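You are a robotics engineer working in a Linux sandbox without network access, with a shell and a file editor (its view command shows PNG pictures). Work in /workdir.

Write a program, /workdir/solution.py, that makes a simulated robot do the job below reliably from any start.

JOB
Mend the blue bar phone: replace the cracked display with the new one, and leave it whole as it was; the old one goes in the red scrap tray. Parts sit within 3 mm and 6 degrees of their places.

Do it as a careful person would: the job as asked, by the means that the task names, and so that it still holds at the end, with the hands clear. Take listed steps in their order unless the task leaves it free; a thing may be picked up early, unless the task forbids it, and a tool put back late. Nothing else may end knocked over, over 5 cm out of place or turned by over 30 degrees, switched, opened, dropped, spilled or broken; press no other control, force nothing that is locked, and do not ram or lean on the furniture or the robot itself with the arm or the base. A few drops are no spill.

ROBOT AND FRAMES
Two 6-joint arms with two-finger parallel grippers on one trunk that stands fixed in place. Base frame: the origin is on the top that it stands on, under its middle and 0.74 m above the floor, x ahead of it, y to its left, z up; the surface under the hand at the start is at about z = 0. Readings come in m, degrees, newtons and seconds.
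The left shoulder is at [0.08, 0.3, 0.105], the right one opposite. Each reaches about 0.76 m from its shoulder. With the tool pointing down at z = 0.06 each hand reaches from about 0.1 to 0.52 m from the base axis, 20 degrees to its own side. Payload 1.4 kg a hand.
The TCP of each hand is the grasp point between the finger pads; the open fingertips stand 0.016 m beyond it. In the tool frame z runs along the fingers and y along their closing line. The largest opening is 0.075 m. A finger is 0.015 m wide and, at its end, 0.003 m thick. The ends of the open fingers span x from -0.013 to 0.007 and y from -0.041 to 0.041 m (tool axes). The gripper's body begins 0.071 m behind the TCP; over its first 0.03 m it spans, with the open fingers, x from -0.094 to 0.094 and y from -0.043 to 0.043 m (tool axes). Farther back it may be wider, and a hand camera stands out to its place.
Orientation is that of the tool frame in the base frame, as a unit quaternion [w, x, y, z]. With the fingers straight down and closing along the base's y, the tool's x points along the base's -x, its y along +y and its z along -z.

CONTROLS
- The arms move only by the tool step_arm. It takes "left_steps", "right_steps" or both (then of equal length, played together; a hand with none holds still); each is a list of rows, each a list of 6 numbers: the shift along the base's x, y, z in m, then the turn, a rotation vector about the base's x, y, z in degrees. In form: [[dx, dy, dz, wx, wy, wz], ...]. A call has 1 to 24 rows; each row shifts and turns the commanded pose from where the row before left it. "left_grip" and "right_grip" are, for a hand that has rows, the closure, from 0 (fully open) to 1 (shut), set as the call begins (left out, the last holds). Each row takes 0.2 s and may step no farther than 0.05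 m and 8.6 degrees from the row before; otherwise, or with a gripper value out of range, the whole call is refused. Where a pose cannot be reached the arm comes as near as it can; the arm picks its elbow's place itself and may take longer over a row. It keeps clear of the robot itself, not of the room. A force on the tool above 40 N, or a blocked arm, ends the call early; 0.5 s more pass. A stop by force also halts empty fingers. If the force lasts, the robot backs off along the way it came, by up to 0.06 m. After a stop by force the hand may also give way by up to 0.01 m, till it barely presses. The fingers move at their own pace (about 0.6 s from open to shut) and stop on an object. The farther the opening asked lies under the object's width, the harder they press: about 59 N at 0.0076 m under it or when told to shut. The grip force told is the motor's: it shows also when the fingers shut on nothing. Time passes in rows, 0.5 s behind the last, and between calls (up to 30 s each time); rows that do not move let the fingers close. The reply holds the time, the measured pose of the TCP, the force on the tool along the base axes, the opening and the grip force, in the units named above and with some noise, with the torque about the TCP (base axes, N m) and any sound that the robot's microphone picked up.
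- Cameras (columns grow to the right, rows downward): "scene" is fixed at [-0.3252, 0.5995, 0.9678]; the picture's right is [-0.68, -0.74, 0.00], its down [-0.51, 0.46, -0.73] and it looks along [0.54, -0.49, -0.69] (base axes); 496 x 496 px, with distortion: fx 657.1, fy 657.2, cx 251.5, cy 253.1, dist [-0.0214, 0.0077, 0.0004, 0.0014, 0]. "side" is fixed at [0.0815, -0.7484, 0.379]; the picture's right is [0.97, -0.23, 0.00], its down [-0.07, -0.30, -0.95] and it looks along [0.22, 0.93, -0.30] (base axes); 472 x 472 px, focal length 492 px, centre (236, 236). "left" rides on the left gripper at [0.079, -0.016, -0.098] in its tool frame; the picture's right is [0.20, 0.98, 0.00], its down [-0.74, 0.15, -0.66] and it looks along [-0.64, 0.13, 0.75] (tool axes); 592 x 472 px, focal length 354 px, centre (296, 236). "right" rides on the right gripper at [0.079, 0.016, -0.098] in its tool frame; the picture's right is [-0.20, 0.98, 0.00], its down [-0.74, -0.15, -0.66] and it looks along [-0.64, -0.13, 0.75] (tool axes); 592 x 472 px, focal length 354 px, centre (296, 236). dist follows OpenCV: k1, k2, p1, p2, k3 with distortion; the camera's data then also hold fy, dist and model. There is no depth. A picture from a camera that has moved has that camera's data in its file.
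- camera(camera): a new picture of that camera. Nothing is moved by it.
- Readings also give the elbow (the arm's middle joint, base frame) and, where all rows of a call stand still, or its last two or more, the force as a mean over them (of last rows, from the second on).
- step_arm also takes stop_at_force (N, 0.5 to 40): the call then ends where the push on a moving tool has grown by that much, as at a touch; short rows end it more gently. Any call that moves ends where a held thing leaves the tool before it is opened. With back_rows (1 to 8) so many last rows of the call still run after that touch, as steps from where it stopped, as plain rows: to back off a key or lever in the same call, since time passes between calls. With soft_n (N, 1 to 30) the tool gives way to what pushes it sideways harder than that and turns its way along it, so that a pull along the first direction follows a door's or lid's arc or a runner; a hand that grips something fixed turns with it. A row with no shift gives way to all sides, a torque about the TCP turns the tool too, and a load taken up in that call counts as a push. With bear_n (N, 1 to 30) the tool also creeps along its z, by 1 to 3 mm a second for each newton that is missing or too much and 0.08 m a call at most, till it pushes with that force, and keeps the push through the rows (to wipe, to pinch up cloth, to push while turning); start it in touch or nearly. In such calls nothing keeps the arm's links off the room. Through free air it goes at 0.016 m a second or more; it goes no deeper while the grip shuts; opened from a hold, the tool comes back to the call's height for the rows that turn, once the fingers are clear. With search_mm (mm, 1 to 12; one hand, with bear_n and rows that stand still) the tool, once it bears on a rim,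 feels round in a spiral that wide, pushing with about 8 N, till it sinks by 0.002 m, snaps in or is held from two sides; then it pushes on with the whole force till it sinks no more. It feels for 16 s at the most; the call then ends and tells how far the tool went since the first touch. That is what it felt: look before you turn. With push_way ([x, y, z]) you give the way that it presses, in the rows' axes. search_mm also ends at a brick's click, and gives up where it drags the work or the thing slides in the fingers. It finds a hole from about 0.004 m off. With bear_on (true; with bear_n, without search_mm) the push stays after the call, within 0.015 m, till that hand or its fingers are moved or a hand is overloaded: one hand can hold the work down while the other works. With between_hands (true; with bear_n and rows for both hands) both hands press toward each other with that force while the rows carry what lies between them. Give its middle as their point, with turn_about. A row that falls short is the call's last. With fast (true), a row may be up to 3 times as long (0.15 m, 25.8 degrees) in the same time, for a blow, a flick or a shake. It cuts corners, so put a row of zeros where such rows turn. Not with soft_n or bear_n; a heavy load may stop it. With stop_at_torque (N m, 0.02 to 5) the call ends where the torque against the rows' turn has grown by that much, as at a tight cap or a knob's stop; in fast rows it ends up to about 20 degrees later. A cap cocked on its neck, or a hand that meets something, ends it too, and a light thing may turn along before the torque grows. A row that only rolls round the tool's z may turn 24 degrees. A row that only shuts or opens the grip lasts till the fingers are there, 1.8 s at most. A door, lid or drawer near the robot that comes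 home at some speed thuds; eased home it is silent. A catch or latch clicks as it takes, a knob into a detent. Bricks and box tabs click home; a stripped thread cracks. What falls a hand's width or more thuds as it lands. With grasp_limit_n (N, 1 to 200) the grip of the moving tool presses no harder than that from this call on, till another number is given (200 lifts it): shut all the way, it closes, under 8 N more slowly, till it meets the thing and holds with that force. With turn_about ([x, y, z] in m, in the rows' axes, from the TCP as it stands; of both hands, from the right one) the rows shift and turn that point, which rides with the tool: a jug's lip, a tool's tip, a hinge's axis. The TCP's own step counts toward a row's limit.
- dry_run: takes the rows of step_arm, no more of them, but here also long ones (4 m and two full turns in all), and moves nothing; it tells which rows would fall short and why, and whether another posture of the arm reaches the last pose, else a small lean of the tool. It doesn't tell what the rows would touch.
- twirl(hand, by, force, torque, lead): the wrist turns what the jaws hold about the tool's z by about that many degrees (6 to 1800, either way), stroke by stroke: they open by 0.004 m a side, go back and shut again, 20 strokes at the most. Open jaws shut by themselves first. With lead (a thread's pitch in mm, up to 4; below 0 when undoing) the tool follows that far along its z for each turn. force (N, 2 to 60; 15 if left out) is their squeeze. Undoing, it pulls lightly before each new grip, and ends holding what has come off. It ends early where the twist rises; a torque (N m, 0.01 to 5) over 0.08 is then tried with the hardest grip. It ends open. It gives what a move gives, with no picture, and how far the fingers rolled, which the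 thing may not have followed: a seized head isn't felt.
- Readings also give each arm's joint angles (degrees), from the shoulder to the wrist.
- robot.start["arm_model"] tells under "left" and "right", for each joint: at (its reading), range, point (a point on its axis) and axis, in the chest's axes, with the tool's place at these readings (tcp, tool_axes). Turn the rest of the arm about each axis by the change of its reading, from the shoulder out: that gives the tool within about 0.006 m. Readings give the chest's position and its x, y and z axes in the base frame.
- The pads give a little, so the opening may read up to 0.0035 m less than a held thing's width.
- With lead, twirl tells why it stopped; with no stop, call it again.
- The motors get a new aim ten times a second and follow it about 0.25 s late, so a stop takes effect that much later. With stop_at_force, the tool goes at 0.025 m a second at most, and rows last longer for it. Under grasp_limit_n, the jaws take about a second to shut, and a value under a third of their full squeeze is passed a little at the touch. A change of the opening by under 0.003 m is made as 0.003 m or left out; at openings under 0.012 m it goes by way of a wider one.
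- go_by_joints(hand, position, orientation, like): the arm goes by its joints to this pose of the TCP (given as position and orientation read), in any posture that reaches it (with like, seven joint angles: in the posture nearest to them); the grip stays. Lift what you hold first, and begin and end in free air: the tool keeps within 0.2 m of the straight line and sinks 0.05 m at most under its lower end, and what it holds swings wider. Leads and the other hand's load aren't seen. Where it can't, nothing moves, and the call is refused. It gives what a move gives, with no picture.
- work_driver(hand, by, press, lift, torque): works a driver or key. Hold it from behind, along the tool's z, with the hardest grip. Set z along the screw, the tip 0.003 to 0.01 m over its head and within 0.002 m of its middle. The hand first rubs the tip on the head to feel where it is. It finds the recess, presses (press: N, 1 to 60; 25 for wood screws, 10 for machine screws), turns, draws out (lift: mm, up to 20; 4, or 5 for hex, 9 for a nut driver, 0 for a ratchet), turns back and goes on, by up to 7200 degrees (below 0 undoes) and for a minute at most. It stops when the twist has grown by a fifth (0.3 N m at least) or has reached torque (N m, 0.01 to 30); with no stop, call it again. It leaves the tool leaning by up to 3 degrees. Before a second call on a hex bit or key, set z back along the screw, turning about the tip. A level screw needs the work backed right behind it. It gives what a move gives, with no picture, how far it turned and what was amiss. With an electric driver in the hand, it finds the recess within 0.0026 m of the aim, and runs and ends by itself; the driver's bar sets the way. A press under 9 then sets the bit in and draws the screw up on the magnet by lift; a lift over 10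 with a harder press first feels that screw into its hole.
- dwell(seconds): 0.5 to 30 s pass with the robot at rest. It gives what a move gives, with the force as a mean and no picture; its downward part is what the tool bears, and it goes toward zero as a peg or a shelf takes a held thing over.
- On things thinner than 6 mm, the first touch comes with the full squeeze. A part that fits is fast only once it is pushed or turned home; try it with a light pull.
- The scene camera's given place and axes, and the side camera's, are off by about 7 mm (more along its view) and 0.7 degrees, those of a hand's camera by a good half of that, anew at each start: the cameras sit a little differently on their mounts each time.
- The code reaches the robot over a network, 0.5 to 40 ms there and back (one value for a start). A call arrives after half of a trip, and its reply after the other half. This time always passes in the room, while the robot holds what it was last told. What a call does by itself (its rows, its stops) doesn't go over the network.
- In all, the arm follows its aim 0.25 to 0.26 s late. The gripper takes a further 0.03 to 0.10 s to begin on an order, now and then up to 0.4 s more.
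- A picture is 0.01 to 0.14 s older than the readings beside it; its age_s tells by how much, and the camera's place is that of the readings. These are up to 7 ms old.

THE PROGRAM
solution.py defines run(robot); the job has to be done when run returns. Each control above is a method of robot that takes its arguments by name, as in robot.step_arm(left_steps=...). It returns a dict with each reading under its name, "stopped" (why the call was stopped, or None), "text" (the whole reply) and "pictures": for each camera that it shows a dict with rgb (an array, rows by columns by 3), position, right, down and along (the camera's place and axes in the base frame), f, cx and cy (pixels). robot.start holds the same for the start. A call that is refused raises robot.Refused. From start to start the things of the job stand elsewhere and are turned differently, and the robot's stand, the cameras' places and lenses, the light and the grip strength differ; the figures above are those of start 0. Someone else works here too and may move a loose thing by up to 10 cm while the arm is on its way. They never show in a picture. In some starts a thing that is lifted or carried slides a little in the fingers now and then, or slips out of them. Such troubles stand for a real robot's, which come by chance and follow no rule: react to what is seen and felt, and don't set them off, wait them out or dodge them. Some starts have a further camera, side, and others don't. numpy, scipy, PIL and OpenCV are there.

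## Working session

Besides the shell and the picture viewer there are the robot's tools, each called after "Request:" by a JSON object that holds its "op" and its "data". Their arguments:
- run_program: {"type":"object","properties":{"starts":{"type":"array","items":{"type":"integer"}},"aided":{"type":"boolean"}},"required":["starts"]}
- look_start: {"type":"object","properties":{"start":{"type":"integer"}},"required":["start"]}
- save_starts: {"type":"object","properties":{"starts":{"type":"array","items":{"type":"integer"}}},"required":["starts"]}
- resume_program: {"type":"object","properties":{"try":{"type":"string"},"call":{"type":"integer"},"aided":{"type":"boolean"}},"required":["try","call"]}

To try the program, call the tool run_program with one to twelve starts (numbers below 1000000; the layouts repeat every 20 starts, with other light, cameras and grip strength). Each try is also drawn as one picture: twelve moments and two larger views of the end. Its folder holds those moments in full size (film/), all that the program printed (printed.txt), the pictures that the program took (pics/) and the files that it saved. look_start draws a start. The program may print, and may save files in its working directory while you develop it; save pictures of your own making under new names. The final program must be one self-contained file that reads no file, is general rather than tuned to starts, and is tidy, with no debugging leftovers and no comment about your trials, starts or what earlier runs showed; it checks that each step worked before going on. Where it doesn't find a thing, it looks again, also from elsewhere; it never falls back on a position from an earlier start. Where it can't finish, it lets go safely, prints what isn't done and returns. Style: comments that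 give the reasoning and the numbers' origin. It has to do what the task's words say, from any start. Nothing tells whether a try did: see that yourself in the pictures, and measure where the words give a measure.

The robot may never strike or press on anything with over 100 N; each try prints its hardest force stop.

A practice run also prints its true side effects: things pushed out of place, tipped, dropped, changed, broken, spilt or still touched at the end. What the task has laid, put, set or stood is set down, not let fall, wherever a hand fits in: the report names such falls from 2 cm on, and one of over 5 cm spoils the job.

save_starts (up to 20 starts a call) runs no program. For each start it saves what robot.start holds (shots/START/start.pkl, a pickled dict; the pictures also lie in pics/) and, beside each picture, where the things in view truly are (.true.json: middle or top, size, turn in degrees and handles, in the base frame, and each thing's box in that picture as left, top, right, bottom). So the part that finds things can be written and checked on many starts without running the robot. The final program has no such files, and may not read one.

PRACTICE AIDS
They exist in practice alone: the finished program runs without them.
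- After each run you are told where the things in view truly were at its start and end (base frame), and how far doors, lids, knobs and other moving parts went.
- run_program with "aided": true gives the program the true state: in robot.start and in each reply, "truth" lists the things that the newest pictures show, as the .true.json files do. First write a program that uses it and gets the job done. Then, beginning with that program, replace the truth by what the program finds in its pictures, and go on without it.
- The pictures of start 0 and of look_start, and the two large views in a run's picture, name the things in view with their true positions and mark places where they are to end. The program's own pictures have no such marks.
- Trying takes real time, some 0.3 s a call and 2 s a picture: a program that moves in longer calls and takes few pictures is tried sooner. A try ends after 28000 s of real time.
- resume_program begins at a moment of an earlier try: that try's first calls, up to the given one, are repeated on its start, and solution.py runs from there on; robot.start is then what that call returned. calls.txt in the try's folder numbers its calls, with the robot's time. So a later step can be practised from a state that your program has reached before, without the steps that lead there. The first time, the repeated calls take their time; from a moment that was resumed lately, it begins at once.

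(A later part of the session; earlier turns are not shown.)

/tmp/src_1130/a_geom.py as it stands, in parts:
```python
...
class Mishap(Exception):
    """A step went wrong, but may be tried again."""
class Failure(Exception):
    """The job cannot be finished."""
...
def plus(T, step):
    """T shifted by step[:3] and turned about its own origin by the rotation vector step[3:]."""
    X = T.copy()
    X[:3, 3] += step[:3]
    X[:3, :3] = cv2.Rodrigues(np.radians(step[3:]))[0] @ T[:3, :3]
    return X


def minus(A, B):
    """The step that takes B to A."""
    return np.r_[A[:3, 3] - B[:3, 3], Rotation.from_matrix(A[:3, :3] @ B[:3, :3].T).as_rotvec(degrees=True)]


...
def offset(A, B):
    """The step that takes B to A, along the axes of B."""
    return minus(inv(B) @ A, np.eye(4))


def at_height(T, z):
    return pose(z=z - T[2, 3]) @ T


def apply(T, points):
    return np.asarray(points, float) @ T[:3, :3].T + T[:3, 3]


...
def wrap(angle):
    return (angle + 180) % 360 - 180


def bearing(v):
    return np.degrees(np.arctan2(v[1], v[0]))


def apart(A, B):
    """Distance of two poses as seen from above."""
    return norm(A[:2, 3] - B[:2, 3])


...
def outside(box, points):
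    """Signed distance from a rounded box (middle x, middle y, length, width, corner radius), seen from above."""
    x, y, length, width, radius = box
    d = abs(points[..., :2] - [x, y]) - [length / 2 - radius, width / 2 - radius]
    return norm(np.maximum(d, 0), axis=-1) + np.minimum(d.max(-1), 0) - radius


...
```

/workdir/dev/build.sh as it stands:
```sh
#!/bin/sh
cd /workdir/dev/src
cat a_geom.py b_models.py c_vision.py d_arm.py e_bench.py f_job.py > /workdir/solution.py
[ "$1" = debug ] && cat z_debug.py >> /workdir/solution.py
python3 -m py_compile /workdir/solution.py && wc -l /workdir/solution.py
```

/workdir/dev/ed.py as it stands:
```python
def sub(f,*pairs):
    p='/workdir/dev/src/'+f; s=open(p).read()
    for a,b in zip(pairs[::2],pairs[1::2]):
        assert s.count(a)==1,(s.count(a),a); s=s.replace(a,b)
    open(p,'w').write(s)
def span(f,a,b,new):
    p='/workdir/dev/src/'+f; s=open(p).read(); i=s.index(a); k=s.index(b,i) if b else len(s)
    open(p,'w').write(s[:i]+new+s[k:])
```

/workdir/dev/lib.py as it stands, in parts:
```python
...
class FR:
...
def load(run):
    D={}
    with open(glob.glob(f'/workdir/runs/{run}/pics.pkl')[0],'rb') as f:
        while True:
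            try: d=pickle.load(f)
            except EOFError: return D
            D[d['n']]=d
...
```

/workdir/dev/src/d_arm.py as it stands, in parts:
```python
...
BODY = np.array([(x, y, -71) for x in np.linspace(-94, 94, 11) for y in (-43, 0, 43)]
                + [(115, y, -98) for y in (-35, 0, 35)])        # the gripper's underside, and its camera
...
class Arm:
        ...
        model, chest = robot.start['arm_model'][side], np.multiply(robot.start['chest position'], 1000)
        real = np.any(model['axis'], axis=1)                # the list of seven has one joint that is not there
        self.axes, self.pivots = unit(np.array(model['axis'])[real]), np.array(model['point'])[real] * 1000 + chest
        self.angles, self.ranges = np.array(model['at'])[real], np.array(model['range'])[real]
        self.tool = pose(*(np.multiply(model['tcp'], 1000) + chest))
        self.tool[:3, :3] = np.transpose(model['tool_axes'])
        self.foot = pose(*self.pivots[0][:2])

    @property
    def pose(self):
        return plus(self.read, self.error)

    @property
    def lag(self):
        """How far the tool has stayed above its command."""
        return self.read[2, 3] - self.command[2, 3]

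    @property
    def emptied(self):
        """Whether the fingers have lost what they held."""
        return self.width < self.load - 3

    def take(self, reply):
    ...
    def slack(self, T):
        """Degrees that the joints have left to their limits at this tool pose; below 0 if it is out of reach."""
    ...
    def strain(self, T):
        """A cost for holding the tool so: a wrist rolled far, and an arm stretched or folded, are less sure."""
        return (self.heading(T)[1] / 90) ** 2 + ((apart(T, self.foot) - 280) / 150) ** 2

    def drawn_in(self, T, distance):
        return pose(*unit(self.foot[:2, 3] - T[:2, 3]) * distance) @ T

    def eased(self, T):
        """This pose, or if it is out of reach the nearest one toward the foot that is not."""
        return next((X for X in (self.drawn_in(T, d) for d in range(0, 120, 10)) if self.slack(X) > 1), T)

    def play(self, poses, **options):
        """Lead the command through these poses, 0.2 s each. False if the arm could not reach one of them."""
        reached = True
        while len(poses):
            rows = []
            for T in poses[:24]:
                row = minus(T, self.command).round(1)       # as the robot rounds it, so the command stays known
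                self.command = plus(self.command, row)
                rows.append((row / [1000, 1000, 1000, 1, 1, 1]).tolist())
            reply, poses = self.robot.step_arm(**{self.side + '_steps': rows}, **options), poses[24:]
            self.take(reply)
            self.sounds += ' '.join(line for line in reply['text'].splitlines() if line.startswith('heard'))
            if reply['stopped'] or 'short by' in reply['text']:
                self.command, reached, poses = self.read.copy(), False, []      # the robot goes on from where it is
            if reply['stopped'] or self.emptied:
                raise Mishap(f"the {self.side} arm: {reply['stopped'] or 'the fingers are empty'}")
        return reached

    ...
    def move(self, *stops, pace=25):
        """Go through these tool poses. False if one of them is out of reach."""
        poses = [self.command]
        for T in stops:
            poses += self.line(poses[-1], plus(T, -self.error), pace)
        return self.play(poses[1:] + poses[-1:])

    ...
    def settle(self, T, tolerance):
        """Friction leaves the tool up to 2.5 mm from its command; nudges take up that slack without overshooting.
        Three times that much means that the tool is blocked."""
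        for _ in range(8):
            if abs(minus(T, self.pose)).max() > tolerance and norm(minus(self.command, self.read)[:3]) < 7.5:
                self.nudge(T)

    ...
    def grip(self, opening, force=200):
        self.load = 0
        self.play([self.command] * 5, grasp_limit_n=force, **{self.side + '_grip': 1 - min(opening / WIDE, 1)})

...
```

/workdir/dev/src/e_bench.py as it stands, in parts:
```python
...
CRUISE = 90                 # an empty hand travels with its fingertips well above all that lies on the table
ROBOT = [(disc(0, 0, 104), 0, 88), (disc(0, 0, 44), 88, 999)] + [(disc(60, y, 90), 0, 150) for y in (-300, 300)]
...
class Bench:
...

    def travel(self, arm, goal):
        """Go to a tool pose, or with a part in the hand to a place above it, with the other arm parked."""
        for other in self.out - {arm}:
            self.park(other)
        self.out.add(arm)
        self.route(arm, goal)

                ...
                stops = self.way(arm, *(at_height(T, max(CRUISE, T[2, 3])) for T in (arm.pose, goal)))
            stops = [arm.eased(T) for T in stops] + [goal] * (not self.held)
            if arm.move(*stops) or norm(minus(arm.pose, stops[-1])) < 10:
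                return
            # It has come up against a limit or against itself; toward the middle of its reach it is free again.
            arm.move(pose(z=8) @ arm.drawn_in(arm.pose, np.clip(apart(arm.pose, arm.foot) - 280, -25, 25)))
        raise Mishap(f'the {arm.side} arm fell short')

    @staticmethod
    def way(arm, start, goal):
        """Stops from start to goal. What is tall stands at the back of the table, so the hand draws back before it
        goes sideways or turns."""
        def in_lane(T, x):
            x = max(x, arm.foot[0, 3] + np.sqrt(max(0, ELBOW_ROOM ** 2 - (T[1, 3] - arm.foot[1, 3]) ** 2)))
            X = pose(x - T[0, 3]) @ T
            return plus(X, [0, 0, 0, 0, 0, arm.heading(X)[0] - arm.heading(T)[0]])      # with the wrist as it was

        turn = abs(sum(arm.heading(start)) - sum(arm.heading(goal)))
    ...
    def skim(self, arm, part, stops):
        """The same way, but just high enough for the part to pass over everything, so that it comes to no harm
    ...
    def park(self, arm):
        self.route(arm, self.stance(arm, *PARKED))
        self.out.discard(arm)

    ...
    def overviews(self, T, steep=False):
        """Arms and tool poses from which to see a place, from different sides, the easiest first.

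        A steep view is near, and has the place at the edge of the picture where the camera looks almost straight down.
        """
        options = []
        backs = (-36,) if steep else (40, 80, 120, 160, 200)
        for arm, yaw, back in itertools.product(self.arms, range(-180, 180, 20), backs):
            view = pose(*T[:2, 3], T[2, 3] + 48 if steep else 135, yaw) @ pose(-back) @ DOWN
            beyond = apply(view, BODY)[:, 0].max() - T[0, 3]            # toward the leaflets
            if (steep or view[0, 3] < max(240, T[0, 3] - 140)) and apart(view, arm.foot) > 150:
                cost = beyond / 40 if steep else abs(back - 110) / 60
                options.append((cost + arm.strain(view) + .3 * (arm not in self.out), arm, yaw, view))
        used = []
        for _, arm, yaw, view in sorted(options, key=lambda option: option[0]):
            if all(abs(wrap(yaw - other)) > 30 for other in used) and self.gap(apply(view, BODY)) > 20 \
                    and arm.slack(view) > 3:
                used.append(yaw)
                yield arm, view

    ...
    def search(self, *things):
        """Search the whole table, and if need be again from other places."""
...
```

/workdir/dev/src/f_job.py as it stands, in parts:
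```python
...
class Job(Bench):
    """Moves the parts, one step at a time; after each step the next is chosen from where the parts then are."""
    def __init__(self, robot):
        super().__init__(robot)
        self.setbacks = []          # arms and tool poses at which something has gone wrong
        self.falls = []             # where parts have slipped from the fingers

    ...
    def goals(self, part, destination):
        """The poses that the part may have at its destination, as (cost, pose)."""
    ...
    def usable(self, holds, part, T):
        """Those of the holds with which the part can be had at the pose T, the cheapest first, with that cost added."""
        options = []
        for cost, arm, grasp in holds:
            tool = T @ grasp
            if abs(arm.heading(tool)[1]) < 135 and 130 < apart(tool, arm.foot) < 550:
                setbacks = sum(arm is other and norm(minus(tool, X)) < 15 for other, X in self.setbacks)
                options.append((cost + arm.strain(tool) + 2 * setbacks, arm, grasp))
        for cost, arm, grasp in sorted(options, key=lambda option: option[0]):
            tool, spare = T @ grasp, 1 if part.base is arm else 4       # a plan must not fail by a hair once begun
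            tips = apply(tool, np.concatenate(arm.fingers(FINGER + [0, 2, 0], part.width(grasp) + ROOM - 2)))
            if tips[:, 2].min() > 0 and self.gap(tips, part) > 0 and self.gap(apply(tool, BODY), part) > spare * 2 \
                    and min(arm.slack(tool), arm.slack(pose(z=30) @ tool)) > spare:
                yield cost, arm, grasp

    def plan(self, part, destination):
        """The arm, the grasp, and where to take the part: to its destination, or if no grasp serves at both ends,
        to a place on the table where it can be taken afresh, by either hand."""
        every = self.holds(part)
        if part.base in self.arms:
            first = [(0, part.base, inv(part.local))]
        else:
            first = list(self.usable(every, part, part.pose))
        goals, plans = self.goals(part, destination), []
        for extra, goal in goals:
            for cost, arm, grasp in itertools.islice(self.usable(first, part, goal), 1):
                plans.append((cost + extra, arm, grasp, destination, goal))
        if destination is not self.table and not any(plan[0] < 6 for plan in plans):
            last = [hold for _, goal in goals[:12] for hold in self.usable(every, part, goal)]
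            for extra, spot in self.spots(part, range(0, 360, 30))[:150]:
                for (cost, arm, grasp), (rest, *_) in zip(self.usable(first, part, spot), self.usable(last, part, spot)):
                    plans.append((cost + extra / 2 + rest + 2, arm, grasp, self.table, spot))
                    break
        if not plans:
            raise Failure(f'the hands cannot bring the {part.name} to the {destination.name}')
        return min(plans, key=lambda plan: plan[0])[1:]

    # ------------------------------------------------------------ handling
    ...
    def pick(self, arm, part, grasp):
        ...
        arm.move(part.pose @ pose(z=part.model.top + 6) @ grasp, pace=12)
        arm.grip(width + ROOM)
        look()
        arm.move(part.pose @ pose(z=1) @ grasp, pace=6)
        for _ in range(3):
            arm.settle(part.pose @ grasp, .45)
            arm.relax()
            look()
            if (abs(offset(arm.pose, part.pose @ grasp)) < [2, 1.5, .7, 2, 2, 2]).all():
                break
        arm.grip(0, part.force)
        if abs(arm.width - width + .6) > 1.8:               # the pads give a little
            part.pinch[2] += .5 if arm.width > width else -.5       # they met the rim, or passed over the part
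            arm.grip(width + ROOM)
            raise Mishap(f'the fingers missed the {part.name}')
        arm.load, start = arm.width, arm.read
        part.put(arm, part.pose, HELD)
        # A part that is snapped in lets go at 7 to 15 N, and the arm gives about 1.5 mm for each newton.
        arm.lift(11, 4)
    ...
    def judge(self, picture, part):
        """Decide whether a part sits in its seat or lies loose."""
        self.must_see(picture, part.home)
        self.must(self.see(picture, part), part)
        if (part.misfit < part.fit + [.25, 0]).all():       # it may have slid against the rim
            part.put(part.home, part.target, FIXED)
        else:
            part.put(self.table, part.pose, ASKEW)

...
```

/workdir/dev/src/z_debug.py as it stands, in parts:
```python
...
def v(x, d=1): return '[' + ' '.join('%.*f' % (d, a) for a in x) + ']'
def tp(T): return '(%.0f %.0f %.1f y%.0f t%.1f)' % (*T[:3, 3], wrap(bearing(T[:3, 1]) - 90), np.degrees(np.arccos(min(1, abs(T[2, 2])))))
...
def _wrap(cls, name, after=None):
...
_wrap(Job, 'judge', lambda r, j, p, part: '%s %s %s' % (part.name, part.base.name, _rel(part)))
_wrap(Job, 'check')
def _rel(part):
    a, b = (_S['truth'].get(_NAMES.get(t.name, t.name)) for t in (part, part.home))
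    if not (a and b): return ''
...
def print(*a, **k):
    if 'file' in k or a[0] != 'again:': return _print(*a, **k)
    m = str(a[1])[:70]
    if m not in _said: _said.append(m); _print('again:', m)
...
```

```bash
cd /workdir/dev; cat > t18.py <<'E'
exec(open('/workdir/dev/lib.py').read())
import re,collections
R=pickle.load(open('/workdir/runs/022_start0/dry.pkl','rb')); j=Job(FR())
print(collections.Counter(n for s,T,n,t in R if t.startswith('REF')), [t for *_,t in R if t.startswith('REF')][0])
out=[]
for s,T,n,t in R:
    if t.startswith('REF'): continue
    arm=j.arms[s=='left']; m=re.search(r'short: row ([\d, ]+) \(',t); rows=[int(x) for x in m[1].split(',')] if m else []
    P=apply(T,BODY); g=[]
    for box,_,top in ROBOT: g.append(outside(box,P)[P[:,2]<top].min(initial=199))
    own,oth=(g[3],g[2]) if s=='left' else (g[2],g[3])
    why=re.search(r'\(row \d+: ([^;]*)',t)[1] if m else ''
    sh=float(re.search(r'short by ([\d.]+)',t)[1])*1e3 if m else 0
    out.append((n in rows,bool(rows),min(g[:2]),own,oth,why,s,T,sh,rows,n))
for k,nm in ((2,'pole'),(3,'own'),(4,'other')):
    print(nm)
    for lo in range(-5,70,5):
        S=[o for o in out if lo<=o[k]<lo+5 and o[k]==min(o[2:5])]
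        print('  ',lo,len(S),sum(o[0] for o in S),sum(o[1] for o in S))
for o in out:
    if o[0] and min(o[2:5])>25: print(np.round(o[2:5]),o[5],o[6],o[7][:3,3],'yaw',round(wrap(bearing(o[7][:3,1])-90)),'tilt',round(np.degrees(np.arccos(min(1,-o[7][2,2])))),o[8],o[9],o[10])
E
python3 t18.py
```

```text
Counter({25: 34, 27: 17, 26: 16, 28: 4, 29: 2}) REFUSED the rows must be a list of 1 to 24 entries
pole
   -5 19 8 8
   0 14 6 6
   5 14 9 9
   10 14 7 7
   15 13 6 6
   20 16 4 4
   25 20 2 2
   30 17 3 3
   35 10 0 0
   40 16 1 1
   45 18 0 0
   50 13 0 0
   55 15 0 0
   60 18 0 0
   65 16 0 0
own
   -5 8 4 4
   0 16 8 8
   5 18 6 6
   10 20 4 4
   15 29 14 14
   20 28 16 16
   25 30 14 14
   30 25 9 9
   35 25 12 12
   40 21 8 8
   45 30 4 4
   50 26 4 4
   55 29 3 3
   60 23 2 2
   65 29 0 0
other
   -5 2 2 2
   0 0 0 0
   5 2 2 2
   10 3 3 3
   15 1 1 1
   20 1 1 1
   25 2 2 2
   30 3 1 1
   35 2 0 0
   40 3 1 1
   45 0 0 0
   50 5 1 1
   55 1 1 1
   60 1 0 0
   65 0 0 0
[172.  27. 199.] the arm would meet the robot's body left [177.6 320.1  27.1] yaw 84 tilt 20 63.0 [21] 21
[ 64. 199.  58.] the arm would meet the robot's body left [134.2 -92.5  29.9] yaw -139 tilt 20 14.0 [23] 23
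[114.  46. 199.] the arm would meet the robot's body right [ 136.5 -185.6   26.9] yaw 133 tilt 0 40.0 [15] 15
[199.  40. 199.] the arm would meet the robot's body left [182.3 336.4  23.5] yaw -74 tilt 10 25.0 [20] 20
[199.  85. 199.] the arm would meet the robot's body left [146.3 464.3  19.8] yaw 174 tilt 20 15.0 [15] 15
[199.  54. 199.] the arm would meet the robot's body left [135.1 425.2  18.6] yaw 135 tilt 10 20.0 [17] 17
[199.  25. 199.] the arm would meet the robot's body left [168.3 362.8  25.7] yaw -34 tilt 20 60.0 [17] 17
[120.  29. 199.] the arm would meet the robot's body right [ 186.7 -222.9   21. ] yaw 159 tilt 20 24.0 [18, 19] 19
[165.  39. 199.] the arm would meet the robot's body left [147.3 203.5  27.6] yaw -124 tilt 20 47.0 [16] 16
[199.  64. 199.] the arm would meet the robot's body left [146.5 437.1  18.6] yaw 168 tilt 0 10.0 [21] 21
[ 72.  46. 199.] the arm would meet the robot's body right [  55.2 -151.6   30.4] yaw 27 tilt 20 45.0 [17] 17
[125.  38. 199.] the arm would meet the robot's body left [141.8 204.   34.3] yaw -140 tilt 0 30.0 [16] 16
[ 32.  90. 199.] the arm would meet the robot's body right [  42.8 -111.3   36. ] yaw 165 tilt 0 10.0 [16, 17] 17
[199.  27. 199.] the arm would meet the robot's body right [ 168.3 -343.7   28. ] yaw 78 tilt 10 61.0 [21] 21
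[199.  38. 199.] the arm would meet the robot's body left [139.9 409.9  33.2] yaw -58 tilt 10 44.0 [20] 20
[ 90.  28. 199.] the arm would meet the robot's body left [ 93.2 180.2  37.1] yaw -143 tilt 10 38.0 [15] 15
[199.  57. 199.] the arm would meet the robot's body right [ 164.8 -408.    34.2] yaw -152 tilt 20 14.0 [21] 21
[108.  37. 199.] the arm would meet the robot's body left [127.1 193.4  25.9] yaw -139 tilt 0 48.0 [15] 15
[199.  42. 199.] the arm would meet the robot's body left [113.8 420.   31.8] yaw 165 tilt 10 44.0 [20] 20
[ 45.  30. 199.] the arm would meet the robot's body right [  63.6 -159.8   21.2] yaw -34 tilt 0 63.0 [19] 19
[ 58.  54. 199.] the arm would meet the robot's body right [ 134.6 -171.6   23.7] yaw 167 tilt 20 37.0 [19] 19
[199.  46. 199.] the arm would meet the robot's body left [157.8 391.3  20.7] yaw 132 tilt 0 20.0 [17] 17
[199.  35. 199.] the arm would meet the robot's body left [ 75.  429.1  35.2] yaw 12 tilt 20 41.0 [17] 17
[ 70. 199.  42.] the arm would meet the other arm left [  66.7 -123.2   22.2] yaw -137 tilt 0 37.0 [21, 22] 22
[199.  40. 199.] the arm would meet the robot's body right [ 204.7 -309.9   18.7] yaw 114 tilt 10 63.0 [15] 15
[ 29. 199.  28.] the arm would meet the robot's body right [ 73.8 153.7  36.8] yaw 43 tilt 0 24.0 [23] 23
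[199.  42. 199.] the arm would meet the robot's body left [146.1 407.5  24.9] yaw 121 tilt 0 8.0 [14] 14
[199.  43. 199.] the arm would meet the robot's body left [198.  355.3  28.9] yaw 140 tilt 0 23.0 [14] 14
[144.  31. 199.] the arm would meet the robot's body left [135.7 207.3  35.8] yaw 34 tilt 20 37.0 [17] 17
[ 32. 199. 112.] the arm would meet the robot's body right [ 94.9 101.9  32.9] yaw -177 tilt 0 5.0 [24] 24
[ 32.  68. 199.] the arm would meet the robot's body left [84.8 95.4 18.6] yaw 145 tilt 20 24.0 [22] 22
[110. 199.  26.] the arm would meet the other arm left [  74.4 -159.6   27.9] yaw -149 tilt 0 43.0 [22, 23] 23
[114.  33. 199.] the arm would meet the robot's body left [121.2 185.4  35. ] yaw -174 tilt 0 49.0 [17] 17
[127.  33. 199.] the arm would meet the robot's body right [ 168.1 -201.4   23.9] yaw -82 tilt 0 57.0 [18] 18
[199.  32. 199.] the arm would meet the robot's body right [  89.2 -464.1   35.1] yaw 54 tilt 10 15.0 [15, 16] 16
[173.  41. 199.] the arm would meet the robot's body left [164.1 210.9  36.7] yaw -111 tilt 20 16.0 [15] 15
[ 44.  61. 199.] the arm would meet the robot's body right [  41.8 -132.7   38. ] yaw -21 tilt 0 8.0 [20] 20
[199.  31. 199.] the arm would meet the robot's body left [118.1 404.6  34.5] yaw -37 tilt 20 50.0 [19] 19
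[199.  28. 199.] the arm would meet the robot's body right [ 166.3 -346.4   30.4] yaw 71 tilt 0 60.0 [19] 19
[199.  38. 199.] the arm would meet the robot's body left [164.6 430.5  31. ] yaw -177 tilt 10 53.0 [15] 15
[199.  26. 199.] the arm would meet the robot's body left [150.9 382.8  36. ] yaw -25 tilt 0 28.0 [14] 14
[107. 199.  32.] the arm would meet the other arm right [ 56.4 164.8  39.6] yaw 151 tilt 0 56.0 [22, 23] 23
[199.  35. 199.] the arm would meet the robot's body left [ 68.3 447.5  35.4] yaw 32 tilt 20 32.0 [16] 16
[199.  64. 199.] the arm would meet the robot's body right [  80.9 -450.1   27.8] yaw -175 tilt 0 45.0 [19] 19
[199.  51. 199.] the arm would meet the robot's body right [  92.5 -468.8   31.3] yaw 155 tilt 10 12.0 [15] 15
[199.  25. 199.] the arm would meet the robot's body left [163.2 353.4  27.9] yaw 104 tilt 20 6.0 [19, 20] 20
[ 81.  36. 199.] the arm would meet the robot's body left [ 83.5 176.3  26.1] yaw -159 tilt 0 49.0 [16] 16
[199.  30. 199.] the arm would meet the robot's body left [137.7 389.   32.7] yaw -44 tilt 10 53.0 [18] 18
[199.  56. 199.] the arm would meet the robot's body right [ 118.6 -434.8   28.3] yaw -168 tilt 20 19.0 [14] 14
[108.  43. 199.] the arm would meet the robot's body left [ 64.8 167.7  24.4] yaw 175 tilt 0 51.0 [17] 17
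[199.  37. 199.] the arm would meet the robot's body right [ 109.7 -437.6   26.3] yaw -128 tilt 20 41.0 [17] 17
[ 97. 199.  54.] the arm would meet the other arm right [ 46.7 155.1  18. ] yaw 162 tilt 0 67.0 [23, 24] 24
[111.  29. 199.] the arm would meet the robot's body left [153.9 228.5  39.5] yaw 60 tilt 20 49.0 [17] 17
[199.  41. 199.] the arm would meet the robot's body right [  42.9 -434.4   28. ] yaw -170 tilt 0 47.0 [16] 16
[ 27.  54. 199.] the arm would meet the robot's body left [ 96.2 135.8  21.8] yaw 45 tilt 0 18.0 [20] 20
[199.  28. 199.] the arm would meet the robot's body right [ 153.9 -381.4   32.4] yaw -110 tilt 0 35.0 [15] 15
[ 28. 191. 101.] the arm would meet the robot's body right [77.7 51.6 22.7] yaw 117 tilt 0 42.0 [19] 19
[199.  31. 199.] the arm would meet the robot's body left [185.7 320.9  30.1] yaw 121 tilt 0 57.0 [14] 14
[114.  55. 199.] the arm would meet the robot's body left [158.  174.4  25.5] yaw -168 tilt 0 4.0 [18] 18
[199.  48. 199.] the arm would meet the robot's body left [ 56.5 436.   37.2] yaw -176 tilt 20 37.0 [21] 21
[199.  43. 199.] the arm would meet the robot's body right [ 214.7 -257.8   38.8] yaw 140 tilt 0 20.0 [16] 16
[199.  28. 199.] the arm would meet the robot's body right [ 156.5 -371.7   18.6] yaw -142 tilt 10 5.0 [20, 21] 21
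[113.  27. 199.] the arm would meet the robot's body right [  99.9 -189.9   39.7] yaw 172 tilt 0 14.0 [16, 17] 17
[ 43.  36. 199.] the arm would meet the robot's body left [123.3 194.   26.4] yaw 30 tilt 20 51.0 [17] 17
[ 82.  31. 199.] the arm would meet the robot's body left [ 98.9 180.7  38.4] yaw 37 tilt 10 5.0 [17, 18] 18
[100.  50. 199.] the arm would meet the robot's body left [ 53.3 156.5  36.7] yaw -18 tilt 0 37.0 [16] 16
[165.  41. 199.] the arm would meet the robot's body right [ 167.9 -229.9   23.2] yaw -60 tilt 10 39.0 [16] 16
[178.  26. 199.] the arm would meet the robot's body left [159.6 223.8  37. ] yaw -102 tilt 20 46.0 [15] 15
[192.  32. 199.] the arm would meet the robot's body left [191.8 240.4  36.8] yaw 100 tilt 0 45.0 [17] 17
```

```bash
cd /workdir/dev; python3 - <<'E'
exec(open('ed.py').read())
sub('d_arm.py',"""    def play(self, poses, **options):
""","""    def rows(self, poses):
        \"\"\"The steps from the command through these poses in the robot's units, and the command after them.\"\"\"
        rows, command = [], self.command
        for T in poses:
            row = minus(T, command).round(1)                # as the robot rounds it, so the command stays known
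            command = plus(command, row)
            rows.append((row / [1000, 1000, 1000, 1, 1, 1]).tolist())
        return {self.side + '_steps': rows}, command

    def play(self, poses, **options):
""","""            rows = []
            for T in poses[:24]:
                row = minus(T, self.command).round(1)       # as the robot rounds it, so the command stays known
                self.command = plus(self.command, row)
                rows.append((row / [1000, 1000, 1000, 1, 1, 1]).tolist())
            reply, poses = self.robot.step_arm(**{self.side + '_steps': rows}, **options), poses[24:]
""","""            rows, self.command = self.rows(poses[:24])
            reply, poses = self.robot.step_arm(**rows, **options), poses[24:]
""")
span('e_bench.py','    def travel(self','    @staticmethod\n    def way','''    def make_room(self, arm):
        for other in self.out - {arm}:
            self.park(other)

    def reaches(self, arm, *goals):
        """Whether the robot itself finds that the tool can get to these poses, which lie close together."""
        self.make_room(arm)
        stops = self.way(arm, at_height(arm.pose, CRUISE), at_height(goals[0], CRUISE))
        stops = [arm.eased(T) for T in stops[::len(stops) // 12 + 1]] + list(goals)
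        rows, _ = arm.rows([plus(T, -arm.error) for T in stops])
        return 'fall short' not in self.robot.dry_run(**rows)['text']

    def travel(self, arm, goal):
        """Go to a tool pose, or with a part in the hand to a place above it, with the other arm parked."""
        self.make_room(arm)
        self.out.add(arm)
        self.route(arm, goal)

    def route(self, arm, goal):
        if arm.squeeze > 8 and not self.held:               # a step broke off with the fingers shut, maybe on something
            arm.grip(arm.width + 10)
        for _ in range(3):
            if self.held:
                stops = self.skim(arm, self.held, self.way(arm, arm.pose, goal))
            else:
                stops = self.way(arm, *(at_height(T, max(CRUISE, T[2, 3])) for T in (arm.pose, goal)))
            stops = [arm.eased(T) for T in stops] + [goal] * (not self.held)
            arm.move(*stops)
            if arm.strayed > 6:     # more than friction explains: the robot cuts steps by a little without a word
                arm.command = arm.read.copy()
            if norm(minus(arm.pose, stops[-1])) < 10:
                return
            # It has come up against a limit or against itself; toward the middle of its reach it is free again.
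            arm.move(pose(z=8) @ arm.drawn_in(arm.pose, np.clip(apart(arm.pose, arm.foot) - 280, -25, 25)))
        raise Mishap(f'the {arm.side} arm fell short')

''')
sub('d_arm.py','''    @property
    def emptied''','''    @property
    def strayed(self):
        """How far the tool is from its command."""
        return norm(self.read[:3, 3] - self.command[:3, 3])

    @property
    def emptied''',"norm(minus(self.command, self.read)[:3]) < 7.5","self.strayed < 7.5")
sub('e_bench.py',"""                    and arm.slack(view) > 3:""","""                    and arm.slack(view) > 3 and self.reaches(arm, view):""")
sub('f_job.py',"""        self.falls = []             # where""","""        self.barred = []            # those that the robot cannot reach
        self.falls = []             # where""",
"""                setbacks = sum(arm is other and norm(minus(tool, X)) < 15 for other, X in self.setbacks)
                options.append((cost + arm.strain(tool) + 2 * setbacks, arm, grasp))
""","""                setbacks, barred = (sum(arm is other and norm(minus(tool, X)) < 15 for other, X in record)
                                    for record in (self.setbacks, self.barred))
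                options += [(cost + arm.strain(tool) + 2 * setbacks, arm, grasp)] * (not barred)
""",
"""    def plan(self, part, destination):
        \"\"\"The arm, the grasp, and where to take the part: to its destination, or if no grasp serves at both ends,
        to a place on the table where it can be taken afresh, by either hand.\"\"\"
""","""    def plans(self, part, destination):
        \"\"\"Cost, arm, grasp, support and pose for taking a part to its destination, or if no grasp serves at both ends,
        to a place on the table where it can be taken afresh, by either hand.\"\"\"
""",
"""        if not plans:
            raise Failure(f'the hands cannot bring the {part.name} to the {destination.name}')
        return min(plans, key=lambda plan: plan[0])[1:]
""","""        return plans

    def plan(self, part, destination):
        \"\"\"The cheapest plan that a dry run bears out; before the part is taken, with room for the hand's error.\"\"\"
        spare = 0 if self.held else 7
        shifts = [pose(x * spare, y * spare) for x, y in ((1, 0), (0, 1), (-1, 0), (0, -1))]
        while len(self.barred) < 300 and (plans := self.plans(part, destination)):
            _, arm, grasp, support, goal = min(plans, key=lambda plan: plan[0])
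            tools = [goal @ grasp] + [part.pose @ grasp] * (not self.held)
            barred = [(arm, tool) for tool in tools if not self.reaches(arm, *(shift @ tool for shift in shifts))]
            if not barred:
                return arm, grasp, support, goal
            self.barred += barred
        raise Failure(f'the hands cannot bring the {part.name} to the {destination.name}')
""",
"""            if (abs(offset(arm.pose, part.pose @ grasp)) < [2, 1.5, .7, 2, 2, 2]).all():
                break
""","""            miss = abs(offset(arm.pose, part.pose @ grasp)) / [2, 1.5, .7, 2, 2, 2]
            if miss.max() < 1:
                break
        if miss.max() > 3:
            raise Mishap(f'the fingers cannot get round the {part.name}')
""")
sub('z_debug.py',"_wrap(Job, 'check')","_wrap(Job, 'check')\n_wrap(Bench, 'route', lambda r, j, arm, T: 'strayed %.1f %s' % (arm.strayed, v(minus(arm.read, arm.command))))\n_wrap(Bench, 'reaches', lambda r, j, arm, T, *a: '%s %s %s' % (r, arm.side, tp(T)))")
E
./build.sh debug; grep -h "misfit\|judge\|MISHAP\|grip \[0" ../runs/021_start{27,10,11}/log.txt | cut -c1-180
```

```text
1424 /workdir/solution.py
  66   155    grip [0.0 45.0] -> 55.4 at (264 121 36.1 y1 t0.0)
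  95   193    grip [0.0 45.0] -> 50.2 at (252 120 34.4 y1 t0.3)
 125   228    grip [0.0 22.0] -> 39.1 at (287 122 35.3 y1 t0.2)
 161   277    grip [0.0 22.0] -> 43.0 at (262 335 19.3 y-12 t0.5)
 177   296    misfit new dis [0.42 0.86] [0.33 0.03 0.59 -0.55 -0.19 -0.27] TRUE rel [1.0 0.0 0.0] tilt 0 z [0.016, 0.022]
 185   306    misfit new dis [0.62 2.09] [0.50 0.35 1.58 0.53 -0.85 0.33] TRUE rel [1.0 0.0 0.0] tilt 0 z [0.016, 0.022]
 185   306    judge new display table TRUE rel [1.0 0.0 0.0] tilt 0 z [0.016, 0.022]
 199   334    grip [0.0 22.0] -> 39.1 at (288 122 35.5 y1 t0.7)
 214   346    misfit new dis [0.66 0.15] [-0.58 -0.60 -0.03 -0.17 -0.18 -0.15] TRUE rel [0.0 0.0 0.0] tilt 0 z [0.016, 0.022]
 223   363    misfit new dis [0.70 0.47] [-0.69 -0.35 0.07 -0.85 0.28 0.02] TRUE rel [0.0 0.0 0.0] tilt 0 z [0.016, 0.022]
 223   363    judge new display phone TRUE rel [0.0 0.0 0.0] tilt 0 z [0.016, 0.022]
 242   389    grip [0.0 45.0] -> 50.2 at (233 10 17.6 y1 t0.2)
 260   407    misfit frame [0.54 2.01] [-0.01 0.49 1.74 -0.25 -0.16 0.04] TRUE rel [0.0 0.0 0.0] tilt 1 z [0.017, 0.026]
 269   420    misfit frame [0.23 0.64] [0.09 0.19 -0.03 -1.32 -0.02 0.04] TRUE rel [0.0 0.0 0.0] tilt 0 z [0.016, 0.024]
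 269   420    judge frame phone TRUE rel [0.0 0.0 0.0] tilt 0 z [0.016, 0.024]
 284   442    grip [0.0 45.0] -> 55.4 at (265 234 19.7 y0 t1.1)
 301   462    misfit cover [0.40 1.87] [-0.37 -0.01 1.68 -0.05 0.15 0.07] TRUE rel [0.0 0.0 0.0] tilt 1 z [0.017, 0.031]
 311   476    misfit cover [0.56 1.37] [-0.41 -0.17 0.71 0.83 0.23 -0.30] TRUE rel [0.0 0.0 0.0] tilt 0 z [0.016, 0.029]
 311   476    judge cover phone TRUE rel [0.0 0.0 0.0] tilt 0 z [0.016, 0.029]
  62   159    grip [0.0 45.0] -> 55.4 at (261 -82 36.1 y-3 t0.1)
  94   193    grip [0.0 45.0] -> 50.2 at (252 -81 34.2 y-3 t0.1)
 147   264    grip [0.0 22.0] -> 38.9 at (285 -83 35.6 y-3 t0.1)
 177   310    grip [0.0 22.0] -> 38.9 at (238 110 19.2 y-152 t0.2)
 197   338    misfit new dis [0.27 0.14] [0.16 0.14 0.10 -0.11 0.02 0.32] TRUE rel [0.0 0.0 0.0] tilt 0 z [0.016, 0.022]
 210   372    misfit new dis [0.20 0.44] [0.03 0.15 0.34 -0.21 -0.08 0.12] TRUE rel [0.0 0.0 0.0] tilt 0 z [0.016, 0.022]
 210   372    judge new display phone TRUE rel [0.0 0.0 0.0] tilt 0 z [0.016, 0.022]
 223   394    grip [0.0 45.0] -> 50.2 at (241 20 18.2 y-2 t0.1)
 245   413    misfit frame [0.79 2.64] [-0.08 -0.60 1.67 1.43 -0.31 0.18] TRUE rel [0.0 0.0 0.0] tilt 1 z [0.017, 0.026]
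 255   427    misfit frame [0.39 1.34] [-0.37 -0.08 0.69 1.00 0.19 0.05] TRUE rel [0.0 0.0 0.0] tilt 0 z [0.016, 0.024]
 255   427    judge frame phone TRUE rel [0.0 0.0 0.0] tilt 0 z [0.016, 0.024]
 266   443    grip [0.0 45.0] -> 55.4 at (254 -191 20.0 y-3 t0.1)
 287   464    misfit cover [0.20 2.17] [-0.09 0.20 1.64 0.12 0.43 0.01] TRUE rel [0.0 0.0 0.0] tilt 0 z [0.017, 0.03]
 297   477    misfit cover [0.66 0.87] [-0.36 -0.58 0.50 -0.39 -0.16 0.07] TRUE rel [0.0 -1.0 0.0] tilt 0 z [0.016, 0.029]
 297   477    judge cover phone TRUE rel [0.0 -1.0 0.0] tilt 0 z [0.016, 0.029]
  77   185    grip [0.0 45.0] -> 55.4 at (355 -136 36.2 y-3 t0.2)
 115   223    grip [0.0 45.0] -> 50.4 at (345 -136 34.9 y-3 t0.4)
 148   262    grip [0.0 22.0] -> 38.9 at (377 -138 35.9 y-3 t10.1)
 172   316 MISHAP the new display has moved
 198   347    grip [0.0 22.0] -> 39.1 at (427 86 19.9 y-54 t0.1)
 229   396    grip [0.0 22.0] -> 43.0 at (244 44 19.3 y25 t0.4)
 248   418    misfit new dis [1.37 2.56] [0.37 1.28 2.08 1.20 -0.18 0.22] TRUE rel [1.0 2.0 0.0] tilt 1 z [0.017, 0.023]
 267   432    misfit new dis [0.48 1.17] [-0.16 -0.46 1.07 0.19 -0.10 -0.06] TRUE rel [0.0 0.0 0.0] tilt 0 z [0.016, 0.022]
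 275   441    misfit new dis [0.14 1.15] [-0.01 -0.02 0.71 -0.81 -0.41 -0.32] TRUE rel [0.0 0.0 0.0] tilt 0 z [0.016, 0.022]
 275   441    judge new display phone TRUE rel [0.0 0.0 0.0] tilt 0 z [0.016, 0.022]
 294   466    grip [0.0 45.0] -> 50.4 at (302 -22 18.0 y-4 t0.4)
 321   489    misfit frame [0.52 2.74] [-0.33 -0.50 1.73 1.22 -0.45 -0.00] TRUE rel [0.0 0.0 0.0] tilt 1 z [0.017, 0.026]
 332   505    misfit frame [0.77 1.51] [-0.60 0.63 0.46 -0.35 0.86 -0.13] TRUE rel [0.0 0.0 0.0] tilt 0 z [0.016, 0.024]
 332   505    judge frame phone TRUE rel [0.0 0.0 0.0] tilt 0 z [0.016, 0.024]
 350   527    grip [0.0 45.0] -> 55.4 at (311 -224 20.4 y-4 t0.4)
 374   549    misfit cover [0.47 6.85] [0.37 -0.25 6.42 0.51 0.16 0.21] TRUE rel [1.0 -1.0 0.0] tilt 1 z [0.022, 0.035]
 393   564    misfit cover [0.37 1.67] [-0.33 0.15 1.44 0.07 -0.18 -0.07] TRUE rel [0.0 0.0 0.0] tilt 1 z [0.017, 0.031]
 406   583    misfit cover [0.74 0.89] [-0.70 0.16 0.23 -0.65 -0.30 -0.09] TRUE rel [0.0 0.0 0.0] tilt 0 z [0.016, 0.029]
 406   583    judge cover phone TRUE rel [0.0 0.0 0.0] tilt 0 z [0.016, 0.029]
```

```bash
cd /workdir/runs; cut -c1-200 021_start11/log.txt | awk '$1>=160 && $1<=200'; grep -n "identify\|inspect" -A2 021_start11/log.txt | cut -c1-200 | head -20;  cut -c1-200 021_start10/log.txt | awk '$1>=94 && $1<=147'
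```

```text
 161   283    grip [47.9] -> 48.0 at (316 122 25.9 y40 t11.3)
 164   286    #39 see tray ok 0.85/0.53/25 (316 124 0.0 y-79 t0.0) derr [-0.0 1.1 0.3 1.1 -0.1 -0.1] true(317 128 0 y14 t0)
 164   286    #39 see cracked ok 0.99/0.00/1 (317 123 4.0 y41 t0.0) derr [-0.8 -0.1 -2.6 -0.2 0.4 0.1] true(322 130 4 y44 t0)
 164   286    plan left grasp(0 -0 19.0 y-180 t0.0) -> table (154 -10 0.0 y90 t0.0)
 164   286 pick  left new display (0 -0 19.0 y-180 t0.0)
 164   286 park  right
 171   316    grip [53.6] -> 54.0 at (411 98 74.9 y31 t0.2)
 172   316    #40 see new dis ok 0.96/0.70/17 (427 88 0.0 y-55 t0.0) derr [-0.8 1.1 -4.6 0.9 1.1 -0.2] true(429 86 0 y-55 t0)
 172   316 MISHAP the new display has moved
 172   316    plan left grasp(-0 0 19.0 y0 t0.0) -> table (244 47 0.0 y-60 t0.0)
 172   316 pick  left new display (-0 0 19.0 y0 t0.0)
 175   328    grip [53.6] -> 54.0 at (401 102 77.2 y-55 t0.3)
 176   328    #41 see new dis ok 0.93/0.92/38 (426 88 0.0 y-54 t0.0) derr [0.2 1.0 3.2 0.7 -0.1 -0.0] true(429 86 0 y-55 t0)
 178   332    grip [49.6] -> 49.9 at (426 88 31.5 y-55 t0.4)
 179   332    #42 see new dis ok 0.98/0.00/1 (427 87 0.0 y-55 t0.0) derr [1.0 -0.5 -1.4 -0.4 -0.7 0.0] true(429 86 0 y-55 t0)
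 181   334    settle [0.1 -0.4 0.4 0.0 -0.1 0.1]
 182   335    relax (428 86 19.7 y-55 t0.2)
 183   335    #43 see new dis ok 0.98/0.00/1 (427 86 0.0 y-54 t0.0) derr [-0.3 0.0 0.0 -0.1 0.2 0.0] true(429 86 0 y-55 t0)
 191   341    settle [0.3 1.3 -0.3 0.0 -0.1 -0.0]
 192   342    relax (427 87 18.0 y-55 t0.2)
 193   342    #44 see new dis ok 0.98/0.00/1 (427 86 0.0 y-55 t0.0) derr [-0.1 0.2 -0.0 0.1 0.0 0.0] true(429 86 0 y-55 t0)
 195   344    settle [-0.3 -0.2 0.2 -0.3 0.1 0.1]
 196   344    relax (428 86 20.5 y-55 t0.3)
 197   344    #45 see new dis ok 0.98/0.00/1 (427 86 0.0 y-54 t0.0) derr [0.1 0.1 -0.1 0.0 -0.1 -0.0] true(429 86 0 y-55 t0)
 198   347    grip [0.0 22.0] -> 39.1 at (427 86 19.9 y-54 t0.1)
10:  37    68 identify   phone
11:  37    68 inspect  phone (355 -136 0.0 y-3 t0.0) 0.0 2.0
12-  40    88    #16 see phone ok 0.94/0.62/25 (355 -136 0.0 y-3 t0.0) derr [0.2 -6.3 0.8 -2.7 0.1 1.9] true(356 -130 8 y0 t0)
13:  40    88 identify   new display
14:  40    88 inspect  new display (426 81 0.0 y-58 t0.0) 45.0 2.0
15-  40    88 park  right
16-  45   111    #17 see new dis NO 0.64/0.59/35 (426 81 0.0 y-58 t0.0) derr [0.0 0.0 0.0 0.0 0.0 0.0] true(429 86 0 y-55 t0)
--
19:  50   128 identify   tray
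20:  50   128 inspect  tray (322 122 0.0 y-77 t0.0) 45.0 2.0
21-  50   128 park  right
22-  54   147    #19 see tray ok 0.92/0.56/29 (317 122 0.0 y-75 t0.0) derr [0.2 2.2 3.5 1.5 -0.1 -0.1] true(317 128 0 y14 t0)
  94   193    grip [0.0 45.0] -> 50.2 at (252 -81 34.2 y-3 t0.1)
  95   194    !! None ['heard: pop']
  97   195    #28 see frame ok 0.98/0.00/1 in hand [8.9 -0.1 -17.9 0.2 0.1 0.1]
  97   195    plan right grasp(-9 0 17.9 y-0 t0.2) -> table (244 23 0.0 y-3 t0.0)
  97   195 lay  right frame table (244 23 0.0 y-3 t0.0)
  97   195    skim [28 29 29 29 29 29 21 16 9 9 9]
  99   199    #29 see frame ok 1.00/0.00/1 in hand [8.9 -0.1 -17.9 0.0 0.1 0.1]
 105   203    touch_down lag 6.7 f [1.7 0.1 4.7] miss [-0.2 0.3 2.7 0.3 -0.0 0.1]
 107   206    grip [59.2] -> 59.4 at (235 23 21.0 y-3 t0.0)
 110   208    #30 see frame ok 0.98/0.50/2 (247 19 0.0 y-3 t0.0) derr [0.6 -1.3 -2.1 -1.1 -0.3 0.1] true(242 22 0 y0 t0)
 110   208    plan left grasp(-0 0 19.0 y0 t0.0) -> tray (291 250 4.0 y-5 t0.0)
 110   208 pick  left cracked display (-0 0 19.0 y0 t0.0)
 110   208 park  right
 117   236    grip [53.6] -> 54.1 at (271 -58 93.8 y-3 t0.7)
 118   236    #31 see phone ok 0.95/0.65/4 (260 -81 0.0 y-3 t0.0) derr [-5.8 -3.4 -5.0 2.8 1.3 -0.6] true(256 -80 8 y0 t0)
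 120   239    grip [49.6] -> 50.2 at (284 -84 47.5 y-3 t0.2)
 121   239    #32 see phone ok 0.92/0.61/25 (260 -81 0.0 y-3 t0.0) derr [-1.2 0.5 -1.1 0.3 0.1 0.2] true(256 -80 8 y0 t0)
 130   248    settle [-0.9 1.1 -1.0 0.5 0.1 0.2]
 131   248    relax (284 -81 34.5 y-3 t0.5)
 132   248    #33 see phone ok 0.92/0.61/25 (260 -81 0.0 y-3 t0.0) derr [0.8 0.1 0.0 -0.0 -0.1 0.1] true(256 -80 8 y0 t0)
 137   254    settle [0.3 -0.4 -0.1 -0.1 0.0 0.0]
 138   254    relax (285 -83 34.8 y-3 t0.0)
 139   254    #34 see phone ok 0.92/0.61/25 (260 -81 0.0 y-3 t0.0) derr [0.1 0.5 -0.3 0.0 0.1 0.1] true(256 -80 8 y0 t0)
 144   260    settle [-0.1 0.3 0.3 0.2 -0.0 -0.1]
 145   260    relax (285 -82 35.6 y-3 t0.2)
 146   260    #35 see phone ok 0.93/0.61/25 (260 -81 0.0 y-3 t0.0) derr [0.5 0.1 -0.0 -0.0 0.1 0.1] true(256 -80 8 y0 t0)
 147   264    grip [0.0 22.0] -> 38.9 at (285 -83 35.6 y-3 t0.1)
```

```bash
cd /workdir/dev; python3 - <<'E'
exec(open('ed.py').read())
sub('f_job.py',"part.fit + [.25, 0]).all():       # it may have slid against the rim","part.fit + [.25, 1]).all():       # it may have slid against the rim, and depth is unsure")
E
./build.sh debug
```

```text
1424 /workdir/solution.py
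```

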